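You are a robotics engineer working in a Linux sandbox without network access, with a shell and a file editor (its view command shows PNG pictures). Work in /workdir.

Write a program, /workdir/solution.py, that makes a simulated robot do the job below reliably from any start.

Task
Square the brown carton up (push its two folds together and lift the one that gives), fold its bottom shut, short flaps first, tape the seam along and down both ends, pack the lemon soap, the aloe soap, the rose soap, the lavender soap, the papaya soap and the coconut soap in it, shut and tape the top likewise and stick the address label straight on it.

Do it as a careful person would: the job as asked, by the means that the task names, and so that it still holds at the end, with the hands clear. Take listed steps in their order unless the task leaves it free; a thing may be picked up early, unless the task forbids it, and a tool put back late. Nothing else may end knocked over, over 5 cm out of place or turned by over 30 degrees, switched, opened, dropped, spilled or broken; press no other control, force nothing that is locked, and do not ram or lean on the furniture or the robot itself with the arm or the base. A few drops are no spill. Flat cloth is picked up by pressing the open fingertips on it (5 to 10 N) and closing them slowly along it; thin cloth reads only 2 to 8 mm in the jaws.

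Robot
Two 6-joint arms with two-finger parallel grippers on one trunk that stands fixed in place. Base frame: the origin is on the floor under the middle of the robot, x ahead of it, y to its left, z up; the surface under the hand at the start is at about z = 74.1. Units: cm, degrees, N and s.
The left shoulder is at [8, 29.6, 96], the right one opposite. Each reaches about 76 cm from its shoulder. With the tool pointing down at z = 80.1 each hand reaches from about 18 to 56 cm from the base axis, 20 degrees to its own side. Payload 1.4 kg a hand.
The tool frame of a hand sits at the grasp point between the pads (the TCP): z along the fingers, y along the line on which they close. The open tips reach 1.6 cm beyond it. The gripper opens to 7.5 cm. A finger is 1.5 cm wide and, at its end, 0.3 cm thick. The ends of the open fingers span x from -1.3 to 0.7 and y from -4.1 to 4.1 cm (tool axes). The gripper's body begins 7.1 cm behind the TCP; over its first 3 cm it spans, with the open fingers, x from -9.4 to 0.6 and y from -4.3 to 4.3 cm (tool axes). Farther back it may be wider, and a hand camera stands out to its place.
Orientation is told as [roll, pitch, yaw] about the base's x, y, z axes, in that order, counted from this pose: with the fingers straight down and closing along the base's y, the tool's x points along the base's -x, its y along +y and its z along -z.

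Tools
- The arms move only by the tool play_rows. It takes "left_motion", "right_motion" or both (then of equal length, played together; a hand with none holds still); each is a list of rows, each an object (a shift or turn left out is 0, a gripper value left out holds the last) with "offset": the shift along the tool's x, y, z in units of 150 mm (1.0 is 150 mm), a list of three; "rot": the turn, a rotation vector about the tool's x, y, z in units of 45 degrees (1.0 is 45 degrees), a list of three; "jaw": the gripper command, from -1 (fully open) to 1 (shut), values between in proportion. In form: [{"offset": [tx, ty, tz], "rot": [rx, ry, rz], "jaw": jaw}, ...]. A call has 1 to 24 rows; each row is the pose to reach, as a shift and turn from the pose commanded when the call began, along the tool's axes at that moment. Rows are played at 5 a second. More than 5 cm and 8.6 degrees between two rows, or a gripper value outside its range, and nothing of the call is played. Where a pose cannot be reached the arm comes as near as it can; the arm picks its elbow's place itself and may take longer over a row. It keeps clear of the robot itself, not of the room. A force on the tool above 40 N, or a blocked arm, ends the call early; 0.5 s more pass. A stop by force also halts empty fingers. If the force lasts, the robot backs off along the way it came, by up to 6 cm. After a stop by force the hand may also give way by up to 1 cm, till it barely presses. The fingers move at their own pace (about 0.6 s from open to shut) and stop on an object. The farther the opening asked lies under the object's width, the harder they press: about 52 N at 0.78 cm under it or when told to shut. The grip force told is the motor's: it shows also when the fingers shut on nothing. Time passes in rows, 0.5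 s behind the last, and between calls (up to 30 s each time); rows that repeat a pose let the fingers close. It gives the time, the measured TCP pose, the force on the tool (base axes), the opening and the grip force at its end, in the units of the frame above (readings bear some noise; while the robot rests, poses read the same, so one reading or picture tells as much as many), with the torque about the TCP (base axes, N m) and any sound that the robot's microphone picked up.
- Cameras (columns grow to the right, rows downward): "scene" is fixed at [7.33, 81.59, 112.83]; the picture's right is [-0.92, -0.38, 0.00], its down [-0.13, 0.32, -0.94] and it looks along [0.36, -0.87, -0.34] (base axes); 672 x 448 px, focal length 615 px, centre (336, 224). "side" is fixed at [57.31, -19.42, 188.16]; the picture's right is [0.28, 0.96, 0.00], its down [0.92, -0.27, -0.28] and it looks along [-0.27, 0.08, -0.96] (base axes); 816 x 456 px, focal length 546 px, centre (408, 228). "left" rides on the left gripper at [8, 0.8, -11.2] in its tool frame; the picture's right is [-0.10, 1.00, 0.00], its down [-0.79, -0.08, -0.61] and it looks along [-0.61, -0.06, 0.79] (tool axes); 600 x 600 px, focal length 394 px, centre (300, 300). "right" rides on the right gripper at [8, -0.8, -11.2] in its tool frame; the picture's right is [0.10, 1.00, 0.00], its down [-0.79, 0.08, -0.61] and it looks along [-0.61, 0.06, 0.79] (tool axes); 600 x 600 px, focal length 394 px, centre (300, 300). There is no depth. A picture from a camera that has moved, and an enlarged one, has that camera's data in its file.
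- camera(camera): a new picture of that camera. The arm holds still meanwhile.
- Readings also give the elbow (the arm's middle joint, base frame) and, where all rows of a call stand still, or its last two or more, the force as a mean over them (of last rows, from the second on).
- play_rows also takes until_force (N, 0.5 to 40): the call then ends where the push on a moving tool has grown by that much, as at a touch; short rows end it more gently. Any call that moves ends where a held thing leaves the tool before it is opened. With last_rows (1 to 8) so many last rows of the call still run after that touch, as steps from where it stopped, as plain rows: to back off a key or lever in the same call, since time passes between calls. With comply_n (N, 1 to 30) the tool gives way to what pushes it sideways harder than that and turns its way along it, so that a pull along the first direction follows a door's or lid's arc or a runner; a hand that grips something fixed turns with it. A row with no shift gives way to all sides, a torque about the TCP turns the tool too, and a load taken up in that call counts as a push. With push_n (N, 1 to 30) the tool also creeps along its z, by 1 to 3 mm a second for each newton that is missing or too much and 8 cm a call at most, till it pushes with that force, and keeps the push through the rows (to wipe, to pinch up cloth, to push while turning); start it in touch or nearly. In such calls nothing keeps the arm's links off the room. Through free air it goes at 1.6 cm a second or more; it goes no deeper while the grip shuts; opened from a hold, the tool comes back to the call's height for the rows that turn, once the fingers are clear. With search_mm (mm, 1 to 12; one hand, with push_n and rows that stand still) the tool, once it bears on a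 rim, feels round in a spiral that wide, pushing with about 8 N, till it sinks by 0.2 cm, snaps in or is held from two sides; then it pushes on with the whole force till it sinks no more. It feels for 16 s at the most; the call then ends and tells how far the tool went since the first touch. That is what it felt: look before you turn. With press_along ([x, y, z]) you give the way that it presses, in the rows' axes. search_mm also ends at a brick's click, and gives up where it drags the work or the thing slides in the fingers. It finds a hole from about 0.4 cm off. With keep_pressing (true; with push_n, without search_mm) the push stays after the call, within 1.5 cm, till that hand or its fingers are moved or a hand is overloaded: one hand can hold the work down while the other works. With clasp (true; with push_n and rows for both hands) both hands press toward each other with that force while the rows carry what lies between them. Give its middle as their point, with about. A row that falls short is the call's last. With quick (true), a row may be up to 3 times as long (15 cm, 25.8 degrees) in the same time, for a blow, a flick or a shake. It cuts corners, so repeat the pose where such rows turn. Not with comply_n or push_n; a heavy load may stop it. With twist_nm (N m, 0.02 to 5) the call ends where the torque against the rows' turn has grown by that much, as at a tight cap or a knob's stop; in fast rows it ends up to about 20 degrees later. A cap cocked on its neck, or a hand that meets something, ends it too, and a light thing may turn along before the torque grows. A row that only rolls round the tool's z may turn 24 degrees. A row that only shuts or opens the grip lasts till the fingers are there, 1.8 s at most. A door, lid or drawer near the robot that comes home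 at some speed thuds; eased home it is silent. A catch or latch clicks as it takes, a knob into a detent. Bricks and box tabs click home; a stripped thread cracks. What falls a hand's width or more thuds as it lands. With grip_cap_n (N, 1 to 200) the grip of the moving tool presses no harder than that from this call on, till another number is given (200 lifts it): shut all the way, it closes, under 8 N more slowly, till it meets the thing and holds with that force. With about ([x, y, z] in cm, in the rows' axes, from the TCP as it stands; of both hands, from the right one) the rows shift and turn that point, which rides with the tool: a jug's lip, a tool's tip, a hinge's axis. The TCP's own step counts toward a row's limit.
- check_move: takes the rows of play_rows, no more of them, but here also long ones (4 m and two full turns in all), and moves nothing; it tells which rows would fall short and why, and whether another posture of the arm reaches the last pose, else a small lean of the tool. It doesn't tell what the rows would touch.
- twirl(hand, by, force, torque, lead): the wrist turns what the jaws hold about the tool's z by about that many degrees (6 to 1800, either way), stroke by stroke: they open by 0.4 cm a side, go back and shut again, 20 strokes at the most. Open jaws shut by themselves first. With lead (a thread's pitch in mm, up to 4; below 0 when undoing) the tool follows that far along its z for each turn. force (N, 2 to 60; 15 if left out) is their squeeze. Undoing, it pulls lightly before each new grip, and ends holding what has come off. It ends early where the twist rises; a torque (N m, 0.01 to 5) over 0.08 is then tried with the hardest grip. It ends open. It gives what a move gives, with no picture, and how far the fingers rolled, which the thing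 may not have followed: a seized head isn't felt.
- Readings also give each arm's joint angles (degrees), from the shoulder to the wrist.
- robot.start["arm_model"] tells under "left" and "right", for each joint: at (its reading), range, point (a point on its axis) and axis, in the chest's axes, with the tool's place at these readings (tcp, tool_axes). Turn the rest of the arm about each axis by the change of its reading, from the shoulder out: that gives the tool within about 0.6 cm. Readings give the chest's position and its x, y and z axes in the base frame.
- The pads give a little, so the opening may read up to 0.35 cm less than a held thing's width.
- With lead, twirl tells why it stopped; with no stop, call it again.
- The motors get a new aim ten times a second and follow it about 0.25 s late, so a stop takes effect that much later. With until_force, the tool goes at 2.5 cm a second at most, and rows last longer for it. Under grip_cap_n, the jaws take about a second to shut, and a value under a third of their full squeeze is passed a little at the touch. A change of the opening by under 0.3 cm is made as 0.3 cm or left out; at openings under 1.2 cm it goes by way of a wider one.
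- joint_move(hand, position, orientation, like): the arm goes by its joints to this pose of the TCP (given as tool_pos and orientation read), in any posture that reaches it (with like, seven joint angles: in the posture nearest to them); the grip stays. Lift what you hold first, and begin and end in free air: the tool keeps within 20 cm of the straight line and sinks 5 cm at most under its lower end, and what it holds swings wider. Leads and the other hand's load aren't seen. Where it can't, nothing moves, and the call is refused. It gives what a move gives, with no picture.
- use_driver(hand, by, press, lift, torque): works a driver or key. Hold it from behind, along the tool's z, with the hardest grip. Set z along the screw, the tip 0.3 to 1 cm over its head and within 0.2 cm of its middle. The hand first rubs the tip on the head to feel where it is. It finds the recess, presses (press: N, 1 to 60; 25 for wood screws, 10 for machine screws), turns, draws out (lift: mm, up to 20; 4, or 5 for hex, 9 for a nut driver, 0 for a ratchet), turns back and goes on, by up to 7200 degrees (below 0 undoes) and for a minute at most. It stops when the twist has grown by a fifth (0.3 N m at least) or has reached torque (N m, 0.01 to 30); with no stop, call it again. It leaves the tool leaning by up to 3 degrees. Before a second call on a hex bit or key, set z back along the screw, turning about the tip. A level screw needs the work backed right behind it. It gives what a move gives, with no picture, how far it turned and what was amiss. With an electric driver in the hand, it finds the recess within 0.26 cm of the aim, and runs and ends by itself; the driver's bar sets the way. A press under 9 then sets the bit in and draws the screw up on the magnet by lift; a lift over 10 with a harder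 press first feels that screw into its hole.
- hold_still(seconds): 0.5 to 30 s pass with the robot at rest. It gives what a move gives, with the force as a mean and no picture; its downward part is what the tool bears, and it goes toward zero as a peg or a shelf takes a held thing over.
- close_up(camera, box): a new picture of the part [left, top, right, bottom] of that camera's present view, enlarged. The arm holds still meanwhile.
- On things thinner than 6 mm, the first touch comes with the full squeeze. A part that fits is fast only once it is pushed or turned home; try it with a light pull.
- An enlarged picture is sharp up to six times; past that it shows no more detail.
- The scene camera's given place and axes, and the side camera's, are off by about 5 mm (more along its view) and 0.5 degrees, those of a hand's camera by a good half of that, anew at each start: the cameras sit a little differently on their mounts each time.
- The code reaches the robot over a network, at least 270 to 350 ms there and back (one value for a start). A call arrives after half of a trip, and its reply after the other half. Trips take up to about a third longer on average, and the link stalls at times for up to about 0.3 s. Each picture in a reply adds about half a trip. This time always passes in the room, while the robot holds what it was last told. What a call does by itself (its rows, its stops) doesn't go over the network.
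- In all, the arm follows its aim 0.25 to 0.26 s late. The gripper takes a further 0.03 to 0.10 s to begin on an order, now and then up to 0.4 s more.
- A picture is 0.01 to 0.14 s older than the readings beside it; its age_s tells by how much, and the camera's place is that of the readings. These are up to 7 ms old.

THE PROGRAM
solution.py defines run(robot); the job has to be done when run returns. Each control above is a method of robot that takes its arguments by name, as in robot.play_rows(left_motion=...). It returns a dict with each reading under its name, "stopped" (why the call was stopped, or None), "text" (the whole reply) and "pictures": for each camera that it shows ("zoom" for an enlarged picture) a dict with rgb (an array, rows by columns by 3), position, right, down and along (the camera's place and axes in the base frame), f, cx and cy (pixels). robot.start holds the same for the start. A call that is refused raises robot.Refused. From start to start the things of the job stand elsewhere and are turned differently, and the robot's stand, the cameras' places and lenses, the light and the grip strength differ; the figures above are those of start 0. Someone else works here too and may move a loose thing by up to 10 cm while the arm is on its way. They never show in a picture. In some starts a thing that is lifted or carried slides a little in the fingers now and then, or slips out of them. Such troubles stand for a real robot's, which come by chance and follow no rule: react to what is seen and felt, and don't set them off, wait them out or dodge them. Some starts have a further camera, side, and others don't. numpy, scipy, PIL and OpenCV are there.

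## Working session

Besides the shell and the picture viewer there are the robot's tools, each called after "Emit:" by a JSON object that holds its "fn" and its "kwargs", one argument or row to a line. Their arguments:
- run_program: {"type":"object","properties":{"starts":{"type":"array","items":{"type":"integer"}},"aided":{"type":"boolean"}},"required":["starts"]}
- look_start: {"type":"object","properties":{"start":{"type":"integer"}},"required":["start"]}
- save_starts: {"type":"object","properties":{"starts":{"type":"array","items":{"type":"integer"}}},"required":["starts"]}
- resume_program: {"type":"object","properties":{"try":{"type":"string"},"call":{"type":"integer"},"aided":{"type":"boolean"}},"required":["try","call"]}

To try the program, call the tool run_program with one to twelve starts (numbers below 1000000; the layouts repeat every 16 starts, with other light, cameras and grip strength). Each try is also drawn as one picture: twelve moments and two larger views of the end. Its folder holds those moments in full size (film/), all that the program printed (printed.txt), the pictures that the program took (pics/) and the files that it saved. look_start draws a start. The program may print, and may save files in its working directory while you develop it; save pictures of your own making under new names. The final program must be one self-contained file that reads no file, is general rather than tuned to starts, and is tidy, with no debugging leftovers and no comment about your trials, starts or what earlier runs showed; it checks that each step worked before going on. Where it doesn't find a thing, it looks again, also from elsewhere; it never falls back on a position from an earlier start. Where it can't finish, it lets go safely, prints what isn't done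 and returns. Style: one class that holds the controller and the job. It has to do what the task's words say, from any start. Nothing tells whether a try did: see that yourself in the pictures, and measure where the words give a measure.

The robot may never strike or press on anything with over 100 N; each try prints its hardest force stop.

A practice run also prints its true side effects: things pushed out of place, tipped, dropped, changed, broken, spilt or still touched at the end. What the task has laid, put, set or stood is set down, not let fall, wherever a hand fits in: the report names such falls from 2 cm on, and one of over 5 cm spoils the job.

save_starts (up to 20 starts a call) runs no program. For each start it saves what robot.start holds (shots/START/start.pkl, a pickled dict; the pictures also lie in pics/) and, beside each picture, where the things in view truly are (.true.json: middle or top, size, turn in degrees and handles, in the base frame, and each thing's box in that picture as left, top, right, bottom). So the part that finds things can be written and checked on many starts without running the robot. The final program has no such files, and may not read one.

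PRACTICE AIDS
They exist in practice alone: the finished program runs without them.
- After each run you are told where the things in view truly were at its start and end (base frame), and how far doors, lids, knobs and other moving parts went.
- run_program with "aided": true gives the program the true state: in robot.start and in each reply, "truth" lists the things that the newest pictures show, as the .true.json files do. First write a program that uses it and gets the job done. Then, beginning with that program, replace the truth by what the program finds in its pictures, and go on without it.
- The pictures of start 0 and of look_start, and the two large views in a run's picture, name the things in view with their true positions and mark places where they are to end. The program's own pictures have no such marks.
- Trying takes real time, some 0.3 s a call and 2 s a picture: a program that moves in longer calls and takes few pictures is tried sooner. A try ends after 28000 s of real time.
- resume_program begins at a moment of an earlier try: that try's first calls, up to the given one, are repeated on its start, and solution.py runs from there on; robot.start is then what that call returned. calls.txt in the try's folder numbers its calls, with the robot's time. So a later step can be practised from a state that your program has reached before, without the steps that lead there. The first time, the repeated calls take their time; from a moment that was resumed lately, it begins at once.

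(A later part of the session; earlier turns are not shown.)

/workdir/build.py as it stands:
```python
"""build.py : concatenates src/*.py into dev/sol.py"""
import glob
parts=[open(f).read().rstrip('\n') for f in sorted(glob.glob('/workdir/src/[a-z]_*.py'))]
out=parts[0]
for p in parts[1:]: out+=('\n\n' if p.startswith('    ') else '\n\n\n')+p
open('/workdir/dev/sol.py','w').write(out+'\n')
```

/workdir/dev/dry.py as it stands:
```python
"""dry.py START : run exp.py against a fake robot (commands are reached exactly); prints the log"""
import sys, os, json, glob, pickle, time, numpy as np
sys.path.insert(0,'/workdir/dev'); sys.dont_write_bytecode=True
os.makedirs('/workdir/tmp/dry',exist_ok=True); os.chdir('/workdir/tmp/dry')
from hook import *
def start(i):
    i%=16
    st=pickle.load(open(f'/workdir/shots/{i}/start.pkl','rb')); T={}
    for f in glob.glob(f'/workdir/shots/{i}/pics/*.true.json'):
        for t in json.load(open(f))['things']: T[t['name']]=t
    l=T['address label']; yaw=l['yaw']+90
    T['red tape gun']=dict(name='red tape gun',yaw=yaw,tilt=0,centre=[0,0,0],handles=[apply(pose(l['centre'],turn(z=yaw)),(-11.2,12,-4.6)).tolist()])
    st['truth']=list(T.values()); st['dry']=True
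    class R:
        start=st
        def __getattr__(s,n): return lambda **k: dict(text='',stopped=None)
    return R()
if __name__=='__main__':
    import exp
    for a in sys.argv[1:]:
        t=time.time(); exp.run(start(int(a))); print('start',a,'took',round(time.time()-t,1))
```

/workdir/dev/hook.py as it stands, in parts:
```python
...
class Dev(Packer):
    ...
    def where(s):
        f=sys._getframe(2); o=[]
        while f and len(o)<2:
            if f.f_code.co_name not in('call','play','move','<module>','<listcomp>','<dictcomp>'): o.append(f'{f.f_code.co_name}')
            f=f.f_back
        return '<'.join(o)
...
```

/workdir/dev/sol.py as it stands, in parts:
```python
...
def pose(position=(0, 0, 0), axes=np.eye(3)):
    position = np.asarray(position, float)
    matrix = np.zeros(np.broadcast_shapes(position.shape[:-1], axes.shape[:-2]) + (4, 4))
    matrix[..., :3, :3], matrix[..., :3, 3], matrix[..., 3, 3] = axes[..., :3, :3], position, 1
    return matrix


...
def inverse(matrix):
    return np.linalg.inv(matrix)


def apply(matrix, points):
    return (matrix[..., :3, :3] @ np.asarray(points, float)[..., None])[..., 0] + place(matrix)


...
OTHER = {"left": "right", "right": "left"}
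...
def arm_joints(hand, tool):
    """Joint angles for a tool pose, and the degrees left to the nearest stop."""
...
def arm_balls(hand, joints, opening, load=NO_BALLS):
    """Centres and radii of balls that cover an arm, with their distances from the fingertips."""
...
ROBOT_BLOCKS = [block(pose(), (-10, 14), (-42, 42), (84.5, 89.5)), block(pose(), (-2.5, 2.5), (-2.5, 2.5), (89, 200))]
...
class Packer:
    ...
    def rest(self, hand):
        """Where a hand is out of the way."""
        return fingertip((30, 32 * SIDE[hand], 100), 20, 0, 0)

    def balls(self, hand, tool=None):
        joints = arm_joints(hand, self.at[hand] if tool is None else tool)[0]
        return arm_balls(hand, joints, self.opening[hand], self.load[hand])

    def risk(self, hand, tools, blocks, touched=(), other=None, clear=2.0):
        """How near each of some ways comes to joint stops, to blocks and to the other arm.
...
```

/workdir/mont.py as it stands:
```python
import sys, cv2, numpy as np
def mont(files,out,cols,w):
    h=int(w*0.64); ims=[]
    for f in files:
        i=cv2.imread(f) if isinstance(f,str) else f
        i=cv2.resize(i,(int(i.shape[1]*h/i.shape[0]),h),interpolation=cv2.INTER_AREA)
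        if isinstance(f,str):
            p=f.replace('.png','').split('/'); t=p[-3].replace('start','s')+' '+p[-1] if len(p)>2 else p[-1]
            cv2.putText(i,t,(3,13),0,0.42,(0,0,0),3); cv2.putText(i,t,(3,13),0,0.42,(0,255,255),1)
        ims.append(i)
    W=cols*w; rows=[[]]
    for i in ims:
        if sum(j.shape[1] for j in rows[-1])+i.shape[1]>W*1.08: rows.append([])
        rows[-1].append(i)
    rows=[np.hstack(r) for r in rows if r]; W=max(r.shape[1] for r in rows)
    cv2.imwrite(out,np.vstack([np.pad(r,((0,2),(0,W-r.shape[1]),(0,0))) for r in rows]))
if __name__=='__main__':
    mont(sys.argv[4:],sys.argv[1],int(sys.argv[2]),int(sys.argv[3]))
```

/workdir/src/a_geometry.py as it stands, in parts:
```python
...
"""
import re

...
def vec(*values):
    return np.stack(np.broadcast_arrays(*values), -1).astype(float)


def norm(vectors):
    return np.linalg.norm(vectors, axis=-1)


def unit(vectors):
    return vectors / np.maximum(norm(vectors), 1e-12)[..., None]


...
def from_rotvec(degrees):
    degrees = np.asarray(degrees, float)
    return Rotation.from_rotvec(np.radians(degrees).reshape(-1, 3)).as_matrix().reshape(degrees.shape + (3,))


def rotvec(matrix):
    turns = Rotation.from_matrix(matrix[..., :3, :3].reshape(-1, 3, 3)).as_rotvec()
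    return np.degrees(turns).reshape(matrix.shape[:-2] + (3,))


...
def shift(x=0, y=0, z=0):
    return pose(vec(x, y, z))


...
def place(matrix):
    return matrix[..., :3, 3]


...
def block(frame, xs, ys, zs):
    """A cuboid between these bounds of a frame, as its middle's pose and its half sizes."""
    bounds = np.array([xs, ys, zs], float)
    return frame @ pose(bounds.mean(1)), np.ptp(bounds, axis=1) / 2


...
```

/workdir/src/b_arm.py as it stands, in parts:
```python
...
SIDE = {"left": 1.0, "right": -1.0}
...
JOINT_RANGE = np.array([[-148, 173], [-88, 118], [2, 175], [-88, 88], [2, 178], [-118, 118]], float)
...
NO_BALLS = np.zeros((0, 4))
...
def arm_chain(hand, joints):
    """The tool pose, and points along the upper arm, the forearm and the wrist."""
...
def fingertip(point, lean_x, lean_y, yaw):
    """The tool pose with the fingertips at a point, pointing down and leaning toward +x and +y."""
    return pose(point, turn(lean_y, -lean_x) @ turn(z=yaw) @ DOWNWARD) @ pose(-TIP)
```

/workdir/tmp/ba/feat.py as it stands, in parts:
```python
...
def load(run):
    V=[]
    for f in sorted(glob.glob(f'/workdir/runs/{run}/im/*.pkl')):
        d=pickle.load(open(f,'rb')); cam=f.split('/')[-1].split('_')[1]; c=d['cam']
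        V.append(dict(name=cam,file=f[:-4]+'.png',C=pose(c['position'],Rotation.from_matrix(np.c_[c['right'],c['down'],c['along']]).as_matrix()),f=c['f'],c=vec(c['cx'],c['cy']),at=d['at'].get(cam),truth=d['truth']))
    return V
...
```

View /workdir/tmp/m.png

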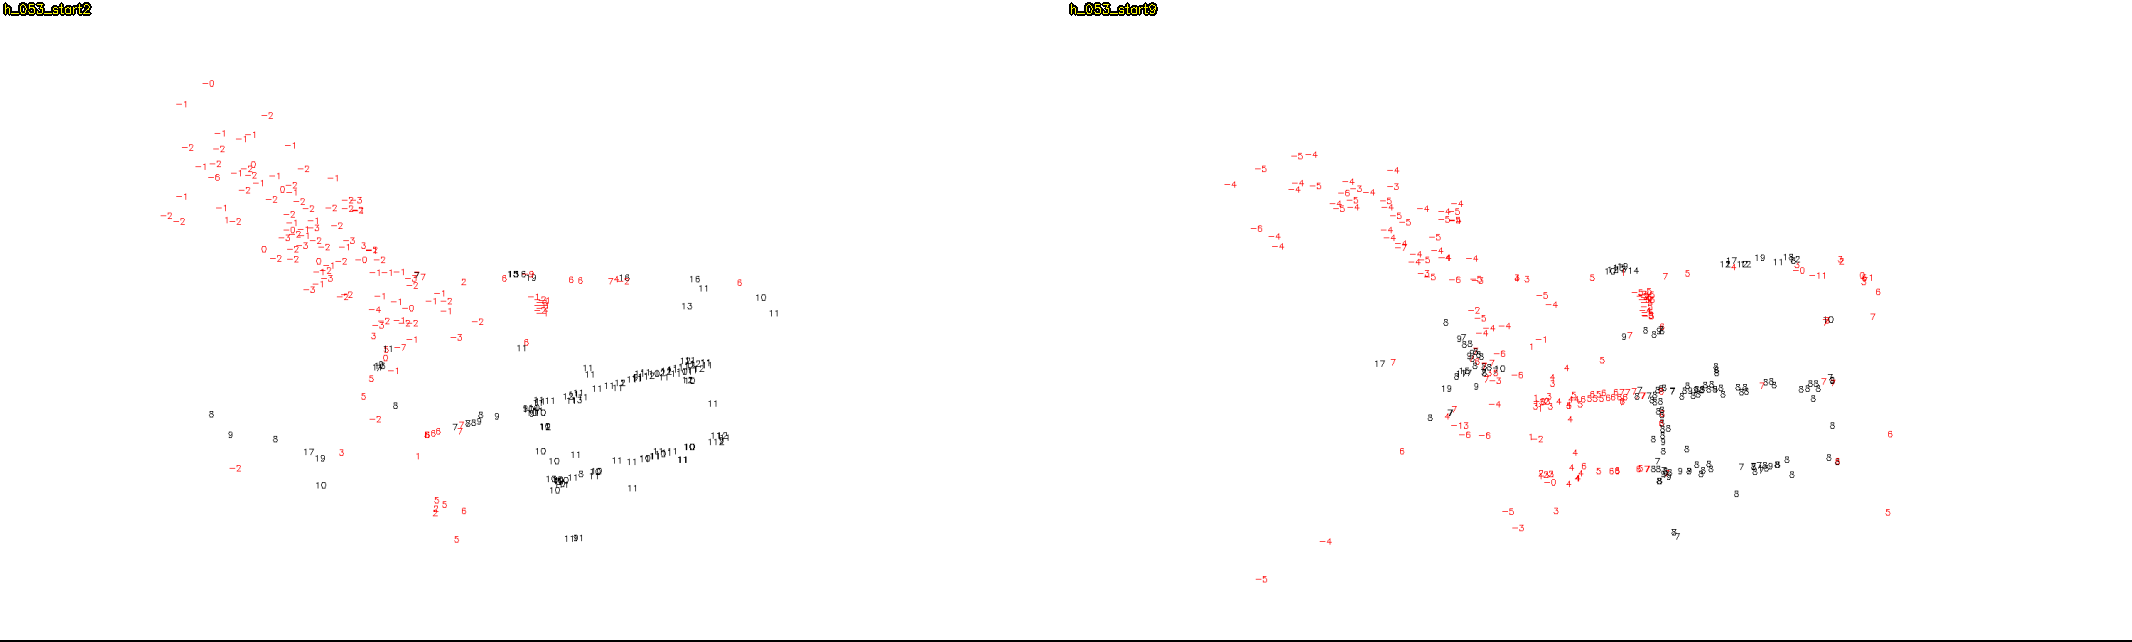

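Emit:
{"fn": "save_starts", "kwargs": {
  "starts": [16,17,20,24,25,41,1000,1001,1002,1003]
}}

```text
shots/16: start.pkl, pics/000_scene.true.json, pics/000_right.true.json, pics/000_left.true.json, pics/000_side.true.json
shots/17: start.pkl, pics/000_scene.true.json, pics/000_right.true.json, pics/000_left.true.json, pics/000_side.true.json
shots/20: start.pkl, pics/000_scene.true.json, pics/000_right.true.json, pics/000_left.true.json, pics/000_side.true.json
shots/24: start.pkl, pics/000_scene.true.json, pics/000_right.true.json, pics/000_left.true.json, pics/000_side.true.json
shots/25: start.pkl, pics/000_scene.true.json, pics/000_right.true.json, pics/000_left.true.json, pics/000_side.true.json
shots/41: start.pkl, pics/000_scene.true.json, pics/000_right.true.json, pics/000_left.true.json, pics/000_side.true.json
shots/1000: start.pkl, pics/000_scene.true.json, pics/000_right.true.json, pics/000_left.true.json, pics/000_side.true.json
shots/1001: start.pkl, pics/000_scene.true.json, pics/000_right.true.json, pics/000_left.true.json, pics/000_side.true.json
shots/1002: start.pkl, pics/000_scene.true.json, pics/000_right.true.json, pics/000_left.true.json, pics/000_side.true.json
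shots/1003: start.pkl, pics/000_scene.true.json, pics/000_right.true.json, pics/000_left.true.json, pics/000_side.true.json
```

```bash
cd /workdir && python3 - <<'E'
import json,glob,pickle
for i in (0,16,1,17,4,20,8,24,1000,9,25,41,1001,10,1002):
    T={t['name']:t for f in glob.glob(f'shots/{i}/pics/*.true.json') for t in json.load(open(f))['things']}
    s=pickle.load(open(f'shots/{i}/start.pkl','rb')); P=s['pictures']
    print(i,*[(T[n]['centre'],T[n]['yaw'],T[n]['size']) for n in('brown carton','lemon soap','address label') if n in T],P['scene']['position'].round(),P['left']['f'],P['left']['rgb'].shape[:2])
print(T['lemon soap'], list(T))
E
python3 mont.py tmp/m.png 4 500 $(for i in 0 1 2 3 4 5 6 7 8 9 10 11 12 13 14 15 16 25 41 1000; do echo shots/$i/pics/000_side.png; done)
```

```text
0 ([34.5, -7.9, 74.3], -96.0, [22.0, 10.1, 0.4]) ([43.6, 34.5, 76.6], 170.0, [4.5, 6.9, 2.9]) ([43.1, -58.7, 82.7], -84.0, [7.6, 11.4, 0.0]) [  7.  82. 113.] 394.4 (600, 600)
16 ([34.5, -7.9, 74.3], -96.0, [22.0, 10.1, 0.4]) ([43.6, 34.5, 76.6], 170.0, [4.5, 6.9, 2.9]) ([43.1, -58.7, 82.7], -84.0, [7.6, 11.4, 0.0]) [ 46.  85. 112.] 394.4 (600, 600)
1 ([48.4, -2.2, 75.5], -97.0, [22.0, 10.1, 0.4]) ([60.5, 26.4, 77.8], 79.0, [4.8, 7.4, 3.0]) ([48.8, -55.4, 83.9], -89.0, [7.6, 11.4, 0.0]) [-14. -85. 129.] 394.4 (600, 600)
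17 ([48.4, -2.2, 75.5], -97.0, [22.0, 10.1, 0.4]) ([60.5, 26.4, 77.8], 79.0, [4.8, 7.4, 3.0]) ([48.8, -55.4, 83.9], -89.0, [7.6, 11.4, 0.0]) [-15. 112. 120.] 394.4 (600, 600)
4 ([26.9, 0.6, 75.4], -80.0, [22.0, 10.1, 0.4]) ([45.7, 28.5, 77.9], 75.0, [4.5, 7.0, 3.1]) ([41.1, -50.8, 83.8], -84.0, [7.6, 11.4, 0.0]) [ 71.  79. 132.] 394.4 (600, 600)
20 ([26.9, 0.6, 75.4], -80.0, [22.0, 10.1, 0.4]) ([45.7, 28.5, 77.9], 75.0, [4.5, 7.0, 3.1]) ([41.1, -50.8, 83.8], -84.0, [7.6, 11.4, 0.0]) [ 73.  78. 132.] 394.4 (600, 600)
8 ([44.8, 3.8, 73.8], -92.0, [22.0, 10.1, 0.4]) ([54.9, 39.3, 76.1], -79.0, [5.1, 7.9, 2.8]) ([47.0, -47.2, 82.2], -92.0, [7.6, 11.4, 0.0]) [ -8. -79. 123.] 394.4 (600, 600)
24 ([44.8, 3.8, 73.8], -92.0, [22.0, 10.1, 0.4]) ([54.9, 39.3, 76.1], -79.0, [5.1, 7.9, 2.8]) ([47.0, -47.2, 82.2], -92.0, [7.6, 11.4, 0.0]) [ -6.  81. 110.] 394.4 (600, 600)
1000 ([44.8, 3.8, 73.8], -92.0, [22.0, 10.1, 0.4]) ([54.9, 39.3, 76.1], -79.0, [5.1, 7.9, 2.8]) ([47.0, -47.2, 82.2], -92.0, [7.6, 11.4, 0.0]) [-14. -79. 116.] 394.4 (600, 600)
9 ([39.3, -3.3, 74.2], -87.0, [22.0, 10.1, 0.4]) ([47.9, 20.5, 76.7], 42.0, [4.7, 7.3, 3.0]) ([46.0, -53.9, 82.6], -87.0, [7.6, 11.4, 0.0]) [  21. -102.  115.] 394.4 (600, 600)
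25 ([39.3, -3.3, 74.2], -87.0, [22.0, 10.1, 0.4]) ([47.9, 20.5, 76.7], 42.0, [4.7, 7.3, 3.0]) ([46.0, -53.9, 82.6], -87.0, [7.6, 11.4, 0.0]) [ -4. -95. 111.] 394.4 (600, 600)
41 ([39.3, -3.3, 74.2], -87.0, [22.0, 10.1, 0.4]) ([47.9, 20.5, 76.7], 42.0, [4.7, 7.3, 3.0]) ([46.0, -53.9, 82.6], -87.0, [7.6, 11.4, 0.0]) [   3. -129.  132.] 394.4 (600, 600)
1001 ([39.3, -3.3, 74.2], -87.0, [22.0, 10.1, 0.4]) ([47.9, 20.5, 76.7], 42.0, [4.7, 7.3, 3.0]) ([46.0, -53.9, 82.6], -87.0, [7.6, 11.4, 0.0]) [  22. -101.  120.] 394.4 (600, 600)
10 ([40.1, 2.7, 75.4], -107.0, [22.0, 10.1, 0.4]) ([30.9, 36.9, 77.8], -105.0, [4.6, 7.0, 3.1]) ([39.8, -53.0, 83.8], -95.0, [7.6, 11.4, 0.0]) [  3.  78. 119.] 394.4 (600, 600)
1002 ([40.1, 2.7, 75.4], -107.0, [22.0, 10.1, 0.4]) ([30.9, 36.9, 77.8], -105.0, [4.6, 7.0, 3.1]) ([39.8, -53.0, 83.8], -95.0, [7.6, 11.4, 0.0]) [-26.  97. 141.] 394.4 (600, 600)
{'name': 'lemon soap', 'centre': [30.9, 36.9, 77.8], 'size': [4.6, 7.0, 3.1], 'yaw': -105.0, 'tilt': 0, 'foot_top_z': [76.2, 79.3], 'box': [367, 108, 452, 212]} ['brown carton', 'lemon soap', 'brown carton inside', 'aloe soap', 'rose soap', 'lavender soap', 'papaya soap', 'coconut soap', 'address label', 'brown carton back bottom flap', 'brown carton front bottom flap', 'brown carton left bottom flap', 'soap board', 'brown carton back wall', 'brown carton left wall', 'brown carton back top flap']
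```

View /workdir/tmp/m.png

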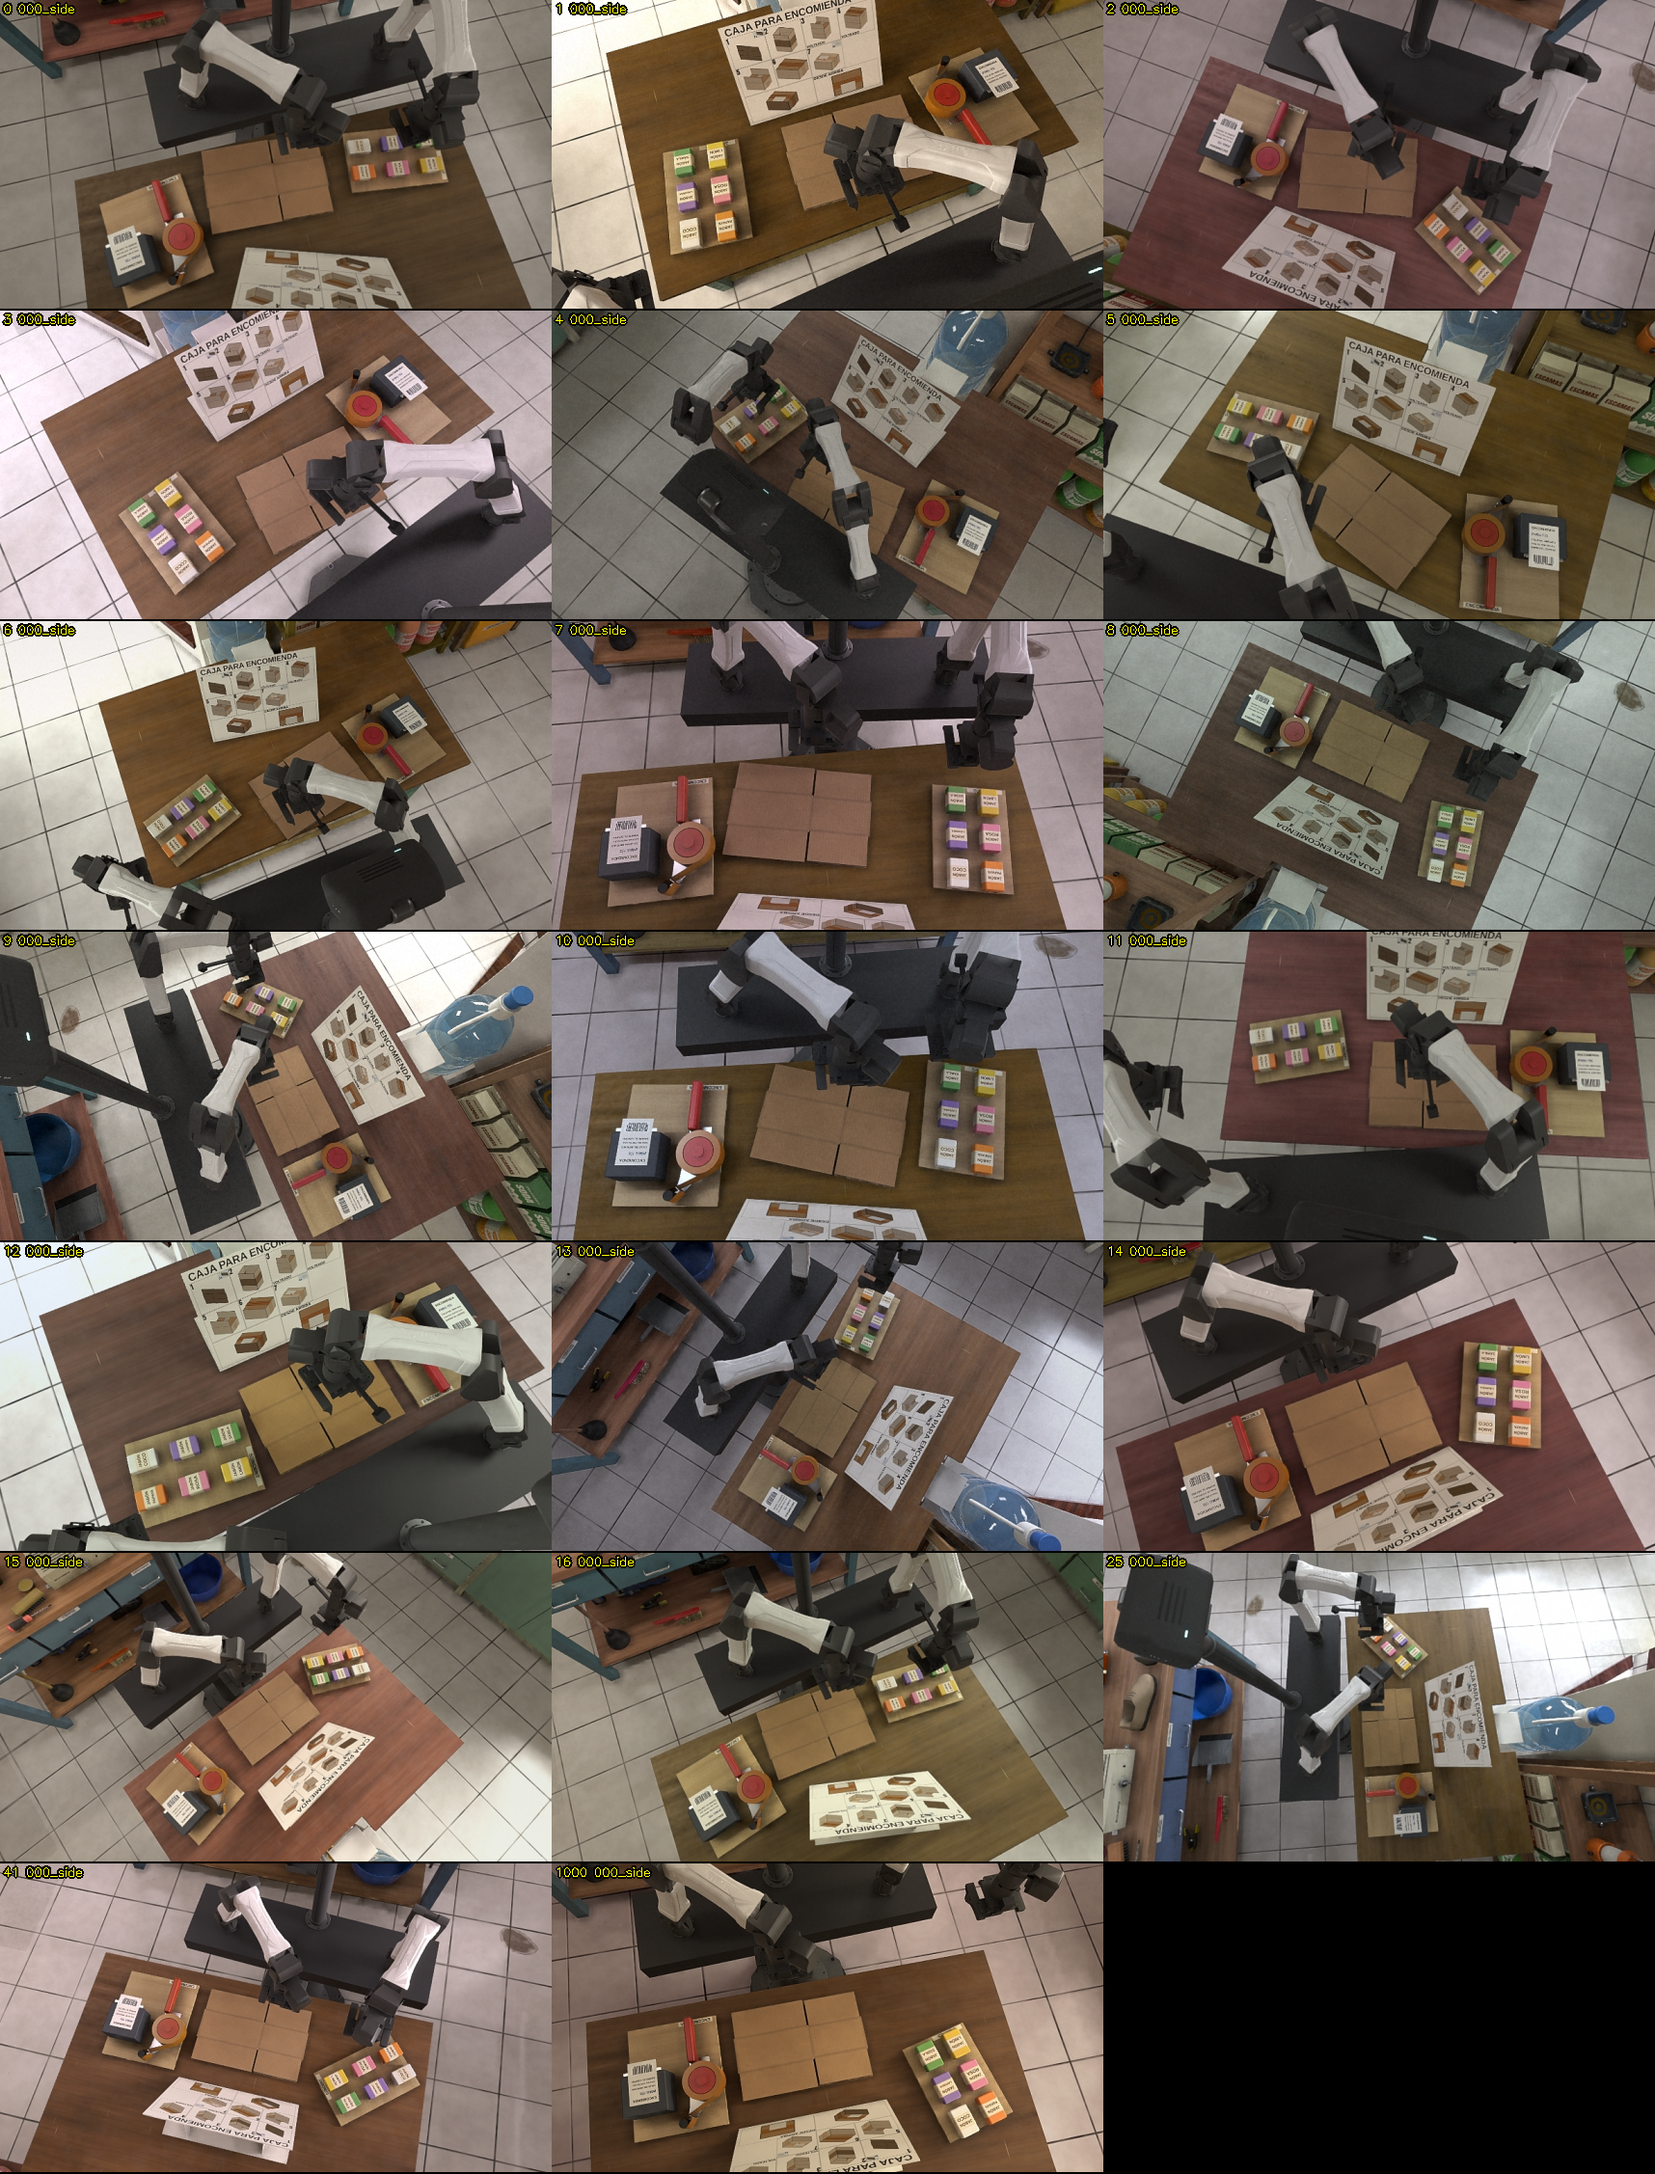

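```bash
cd /workdir && cat > tmp/ov.py <<'E'
import sys,glob,pickle; sys.path.insert(0,'/workdir/dev')
from sol import *
ims=[]
for f in ['runs/053_start9/im/009_left_','runs/053_start2/im/072_right_','runs/052_start9/im/268_left_']:
    d=pickle.load(open(f+'.pkl','rb')); c=d['cam']; im=cv2.imread(f+'.png'); h=f.split('_')[-2]
    C=pose(c['position'],np.c_[c['right'],c['down'],c['along']]); im=(255*(im/255)**.6).astype(np.uint8)
    def pr(p):
        p=apply(inverse(C),p); return (p[:,:2]/p[:,2:]*c['f']+300)
    w=d['width'][h]/2
    fin=np.array([(x,y,z) for x0,z,t in((-1.3,1.6,.3),(-9.4,-7,3)) for x in(x0,.7) for y in(w,w+t)])
    palm=np.array([(x,y,z) for x in(-10,.6) for y in(-7,7) for z in(-7,-11)])
    for P in (fin,fin*[1,-1,1],palm):
        cv2.polylines(im,[cv2.convexHull(pr(apply(d['at'][h],P)).astype(np.int32))],True,(0,255,0))
    o=OTHER[h]; ce,ra,_=arm_balls(o,arm_joints(o,d['at'][o])[0],d['width'][o]); z=apply(inverse(C),ce)[:,2]
    for u,r,zz in zip(pr(ce),ra,z):
        if zz>5: cv2.circle(im,tuple(int(a) for a in u),int(r/zz*c['f']),(255,0,0))
    ims.append(im)
cv2.imwrite('tmp/m.png',np.hstack(ims))
E
python3 tmp/ov.py
```

```text
(no output)
```

View /workdir/tmp/m.png

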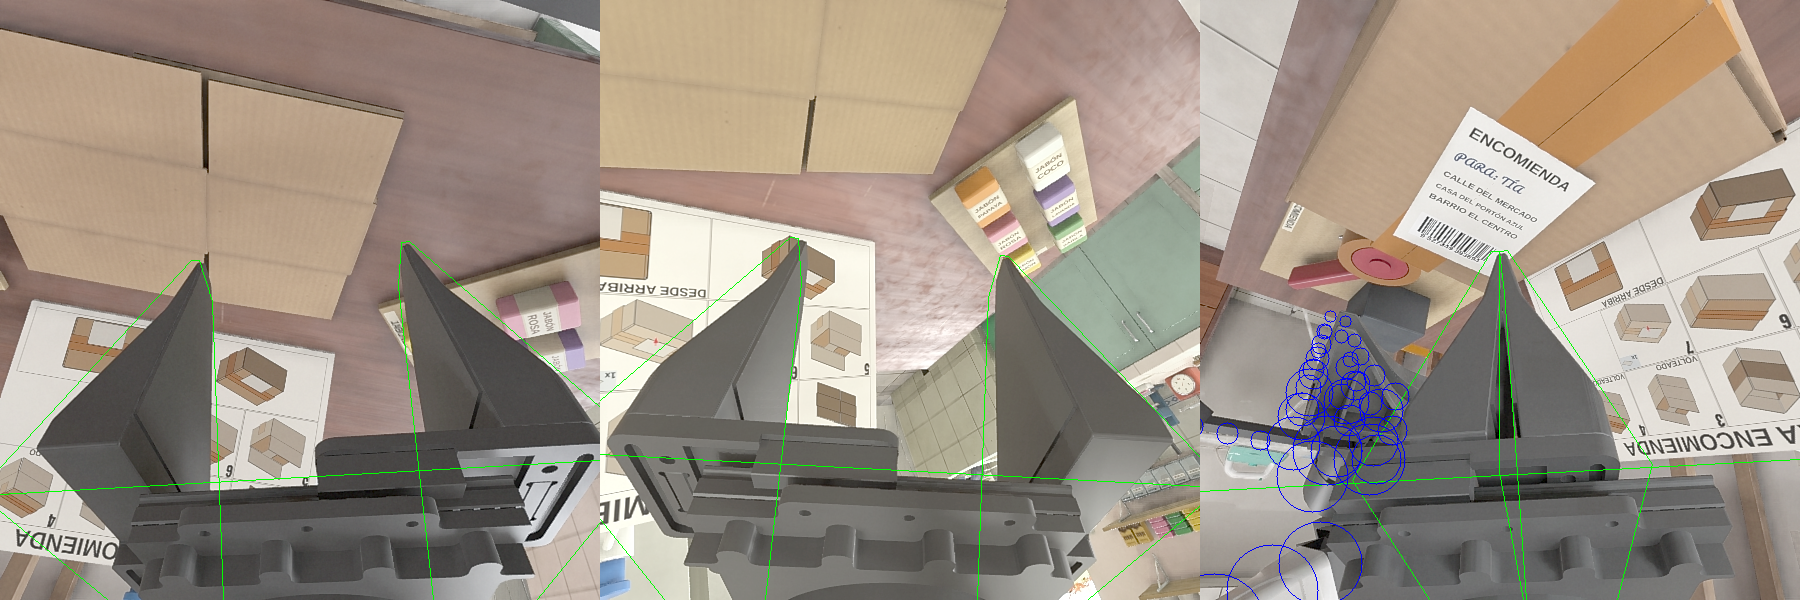

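```bash
cd /workdir && cat >> src/b_arm.py <<'E'


# The errors of a camera are 18 numbers: shift and turn of its mount, then, if it rides on an arm,
# the offsets of the six joints, and shift and turn of the arm's foot.

ERROR_SIZES = np.r_[0.15, 0.15, 0.5, 0.2, 0.2, 0.2, 0.4, 0.5, 0.5, 2, 2, 2, 0.6, 0.6, 0.5, 0.4, 0.8, 0.4]
JOINT_PLAY = vec(0.16, 0.07, 0.07, 0.1, 0.1, 0.1)
JOINT_SAG = vec(0, 0.25, 0.25, 1.1, 1.9, 0) / 30


def nudge(values):
    return pose(values[..., :3], from_rotvec(values[..., 3:6]))


def arm_errors(hand, joints, errors):
    """By how much the joints truly stand off their readings, and how the whole arm is displaced."""
    heights = apply(arm_chain(hand, joints[..., None, :] + 0.01 * np.eye(7, 6))[0], (-3, 0, -10))[..., 2]
    levers = (heights[..., :6] - heights[..., 6:]) / np.radians(0.01)
    foot = shift(6, 30 * SIDE[hand], 96)
    return errors[..., 6:12] - JOINT_SAG * levers, foot @ nudge(errors[..., 12:]) @ inverse(foot)


def true_tool(hand, tool, errors):
    """Where a tool truly is that the robot reads at this pose."""
    joints = arm_joints(hand, tool)[0]
    offsets, displaced = arm_errors(hand, joints, errors)
    return displaced @ arm_chain(hand, joints + offsets)[0]


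def told_tool(hand, tool, errors):
    """What to command, short of the joints' stops, so that a tool truly gets to this pose."""
    offsets, displaced = arm_errors(hand, arm_joints(hand, tool)[0], errors)
    joints = arm_joints(hand, inverse(displaced) @ tool)[0] - offsets
    return arm_chain(hand, np.clip(joints, JOINT_RANGE[:, 0] + [1, 1, 22, 1, 1, 1], JOINT_RANGE[:, 1] - 1))[0]
E
cat > src/d_sight.py <<'E'
# Pictures. A view has the camera's name, rgb, frame (x right, y down), f, centre and the mask "clear".

def project(view, points):
    local = (np.asarray(points) - place(view.frame)) @ view.frame[:3, :3]
    depth = local[..., 2:]
    return np.where(depth > 1, local[..., :2] / np.maximum(depth, 1) * view.f + view.centre, -1e4)


def rays(view, pixels):
    """Directions in the camera's axes."""
    return unit(vec(*np.moveaxis(pixels - view.centre, -1, 0), view.f))


def pick(image, pixels):
    """The image's values at these pixels; beyond it, those of its rim."""
    columns, rows = np.moveaxis(np.rint(pixels).astype(int), -1, 0)
    return image[np.clip(rows, 0, image.shape[0] - 1), np.clip(columns, 0, image.shape[1] - 1)]


def clear_mask(view, balls, hulls):
    """Where neither these balls nor the hulls of these sets of points are in the picture."""
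    height, width = view.rgb.shape[:2]
    offsets = apply(inverse(view.frame), balls[:, :3])
    nearest = rays(view, vec(*np.meshgrid(np.arange(2, width, 4), np.arange(2, height, 4)))) @ offsets.T
    hidden = ((nearest > 0) & (norm(offsets)**2 - nearest**2 < balls[:, 3]**2)).any(-1)
    hidden = cv2.resize(hidden.astype(np.uint8), (width, height), interpolation=cv2.INTER_NEAREST)
    for points in hulls:
        cv2.fillConvexPoly(hidden, cv2.convexHull(project(view, points).astype(np.int32)), 1)
    hidden[[0, -1]] = hidden[:, [0, -1]] = 1
    return cv2.dilate(hidden, np.ones((13, 13))) == 0


def gripper_hulls(opening):
    finger = np.array([(x, opening / 2 + y, z) for back, thick, z in ((-1.3, 0.4, 1.7), (-9.4, 3.1, -7))
                       for x in (back, 0.7) for y in (0, thick)])
    return finger, finger * vec(1, -1, 1), vec(*np.meshgrid((-10, 0.8), (-9, 9), (-6.1, -11))).reshape(8, 3)


def match_features(views):
    """Spots that show in two views: the views' numbers and the rays to them."""
    sift, features, matches = cv2.SIFT_create(1500, contrastThreshold=0.01), [], []
    for view in views:
        grey = cv2.cvtColor(view.rgb, cv2.COLOR_RGB2GRAY)
        grey = cv2.convertScaleAbs(grey, alpha=240 / max(np.percentile(grey, 99), 60))
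        spots, looks = sift.detectAndCompute(grey, view.clear.astype(np.uint8))
        if len(spots) > 20:
            features.append((len(features), rays(view, np.array([spot.pt for spot in spots])), unit(np.sqrt(looks))))
        else:
            features.append(None)
    for (i, rays_i, looks_i), (j, rays_j, looks_j) in combinations(filter(None, features), 2):
        unlike = 1 - looks_i @ looks_j.T
        best, second = np.partition(unlike, 1, axis=1)[:, :2].T
        partner = unlike.argmin(1)
        good = (best < 0.62 * second) & (unlike.argmin(0)[partner] == np.arange(len(partner)))
        if good.sum() >= 8:
            matches += [(i, j, a, b) for a, b in zip(rays_i[good], rays_j[partner[good]])]
    return [np.array(column) for column in zip(*matches)]


def true_frame(view, errors):
    frame = view.told @ nudge(errors)
    return true_tool(view.camera, view.tool, errors) @ inverse(view.tool) @ frame if view.camera in SIDE else frame


def adjust(views):
    """Finds the cameras' errors under which the rays to matching spots meet, and sets the views' frames.

    Gives the errors by camera, the places of the spots, and how many of them bear out each camera.
    """
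    first, second, first_rays, second_rays = match_features(views)
    cameras = sorted({view.camera for view in views})
    sizes = np.r_[np.concatenate([ERROR_SIZES * (1 if camera in SIDE else 1.5) for camera in cameras]),
                  np.tile(JOINT_PLAY, len(views))]
    spread = np.zeros((len(views), 18, len(sizes)))
    for index, view in enumerate(views):
        spread[index] = np.eye(18, len(sizes), 18 * cameras.index(view.camera))
        spread[index, 6:12] += np.eye(6, len(sizes), 18 * len(cameras) + 6 * index)

    def sights(frames, others):
        return (apply(frames[first], first_rays) - place(frames[first]), place(frames[first]),
                apply(others[second], second_rays) - place(others[second]), place(others[second]))

    def misses(frames, others):
        a, start, b, other_start = sights(frames, others)
        line = unit(other_start - start)
        return 400 * (np.cross(a, b) * line).sum(-1) / (np.hypot(norm(np.cross(a, line)), norm(np.cross(b, line))) + 1e-9)

    values, rows = np.zeros(len(sizes)), np.arange(len(first))
    for pixels in (30, 20, 12, 8, 5, 3, 2, 1.5, 1, 1, 0.8, 0.8, 0.8):
        *nudged, frames = np.stack([true_frame(view, errors + 1e-3 * np.eye(19, 18))
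                                    for view, errors in zip(views, spread @ values)], 1)
        miss, slopes = misses(frames, frames), np.zeros((len(first), len(views), 18))
        for index, moved in enumerate(nudged):
            slopes[rows, first, index] = (misses(moved, frames) - miss) / 1e-3
            slopes[rows, second, index] = (misses(frames, moved) - miss) / 1e-3
        slopes = slopes.reshape(len(first), -1) @ spread.reshape(-1, len(sizes))
        weighted = slopes.T / (pixels + miss**2 / pixels)**2
        values -= np.linalg.solve(weighted @ slopes + np.diag(sizes**-2), weighted @ miss + values / sizes**2)
    for view, frame in zip(views, frames):
        view.frame = frame
    a, start, b, other_start = sights(frames, frames)
    across = np.cross(a, b)
    depth = (np.cross(other_start - start, b) * across).sum(-1) / (norm(across)**2 + 1e-12)
    good = (np.abs(miss) < 0.8) & (depth > 10) & (depth < 250 * norm(across))
    names = np.array([view.camera for view in views])
    support = {camera: (names[np.r_[first[good], second[good]]] == camera).sum() for camera in cameras}
    return dict(zip(cameras, values[:18 * len(cameras)].reshape(-1, 18))), (start + depth[:, None] * a)[good], support
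E
sed -i 's/^import re$/import re\nfrom itertools import combinations\nfrom types import SimpleNamespace/' src/a_geometry.py; python3 build.py
cat > tmp/pick_views.py <<'E'
import sys,pickle; sys.path.insert(0,'/workdir/dev')
from dry import *
s=Dev(start(9)); h='left'; p=s.robot.start['pictures'][h]; M=inverse(s.at[h])@pose(p['position'],np.c_[p['right'],p['down'],p['along']])
s.opening[h]=0; s.at['right']=s.rest('right')
rng=np.random.default_rng(0); N=60000
Q=np.round(rng.uniform([-50,-50,60,0,40,-100],[70,30,150,75,135,100],(N,6))/5)*5
T=arm_chain(h,Q)[0]; C=T@M; d=C[:,:3,:3]@unit(vec(0,-.25,1)); hit=place(C)+d*((74.5-C[:,2,3])/d[:,2])[:,None]
ok=(d[:,2]<-.55)&(hit[:,0]>30)&(hit[:,0]<68)&(hit[:,1]>-25)&(hit[:,1]<60)&(T[:,2,3]>91)&(T[:,1,3]>-3); Q,T,C,hit=Q[ok],T[ok],C[ok],hit[ok]
B=ROBOT_BLOCKS+[block(pose(),(0,200),(-200,200),(0,88)),block(pose(),(46,200),(-45,45),(0,104))]
ok=np.concatenate([s.risk(h,T[i:i+500,None],B,clear=3) for i in range(0,len(T),500)])==0; Q,T,C,hit=[a[ok][:3000] for a in(Q,T,C,hit)]; print(len(Q))
v=SimpleNamespace(camera=h,rgb=p['rgb'],frame=M,f=394,centre=vec(299.5,299.5)); v.clear=clear_mask(v,NO_BALLS,gripper_hulls(0))
G=vec(*np.meshgrid(np.arange(16,70,4),np.arange(-72,73,4),indexing='ij'),78)
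cov=[]
for c in C:
    v.frame=c; r=unit(G-place(c)); cov.append(pick(v.clear,project(v,G))*np.clip((-r[...,2]-.4)/.35,0,1))
cov=np.array(cov); cov=cov+cov[:,:,::-1]
def jac(T,cam):
    F=true_frame(SimpleNamespace(camera=h,tool=T,told=T@M),1e-3*np.eye(19,18)) if cam else true_tool(h,T,1e-3*np.eye(19,18))
    return np.c_[place(F[:18])-place(F[18]),rotvec(F[:18]@inverse(F[18]))].T/1e-3
J=np.array([jac(t,1) for t in T])/np.r_[[.12]*3,[.18]*3][:,None]; I=np.einsum('nki,nkj->nij',J,J)*np.where(hit[:,1]<35,1,.3)[:,None,None]
W=np.array([jac(fingertip((rng.uniform(30,45),rng.uniform(-10,40),rng.uniform(76,95)),rng.uniform(-10,40),rng.uniform(-45,10),rng.uniform(-120,60)),0) for _ in range(50)])*np.r_[1,1,1,.25,.25,.25][:,None]
W=np.einsum('nki,nkj->ij',W,W)/50
sel=list(range(11))
for it in range(44):
    sel.pop(0); H=np.diag(ERROR_SIZES**-2.)+I[sel].sum(0)+I; var=np.einsum('ij,nji->n',W,np.linalg.inv(H)); c=np.exp(-.6*(cov[sel].sum(0)+cov)).mean((1,2))
    near=np.exp(-norm(place(C)[:,None]-place(C[sel]))/4).sum(1)
    sel.append(int((np.sqrt(var)+.5*c+.02*near).argmin()))
print(np.sqrt(var[sel[-1]]),c[sel[-1]]); print(cov[sel].sum(0).round().astype(int)[::2,18::2])
for i in sorted(sel,key=lambda i:Q[i,5]): print(Q[i].astype(int),place(T[i]),hit[i])
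E
python3 tmp/pick_views.py
```

```text
3000
0.1415265609809276 0.06761837425386022
[[6 5 4 5 5 4 3 3 3 2]
 [7 7 6 7 7 5 3 4 3 3]
 [7 7 6 8 5 6 5 4 4 4]
 [5 5 7 7 7 5 5 4 4 4]
 [6 7 8 7 7 5 5 4 4 4]
 [4 5 6 7 6 5 5 4 4 3]
 [6 5 5 5 4 5 5 4 4 3]]
[ 10  -5 105  75 135 -95] [ 34.8  40.  108. ] [38.3 56.2 74.5]
[ 65 -15  85  70 120 -95] [ 29.2   8.8 120.7] [ 52.3 -17.7  74.5]
[-45  -5 115  75  60 -95] [25.5 43.1 95.6] [39.6 23.7 74.5]
[ -5 -25 110  70 125 -90] [ 27.3  45.1 111.3] [41.9 57.5 74.5]
[-15   5  95  65 120 -90] [ 36.2  50.7 105. ] [41.4 58.9 74.5]
[ 70 -35 110  70 130 -90] [ 25.7  17.1 115.6] [51.3 -1.9 74.5]
[ 40  20 105  65 130 -75] [38.2 21.1 94.7] [42.2 29.9 74.5]
[-15  15 120  70  40 -10] [27.1 23.  93.3] [34.3  0.3 74.5]
[ 60 -30 100  70  85  90] [ 13.4   5.5 114.8] [ 44.7 -18.5  74.5]
[ 25  -5 120  65 110 100] [29.5 20.8 92.9] [34.8 33.1 74.5]
[ 25  15  85  65  45 100] [ 35.    0.1 107.8] [ 35.2 -18.3  74.5]
```

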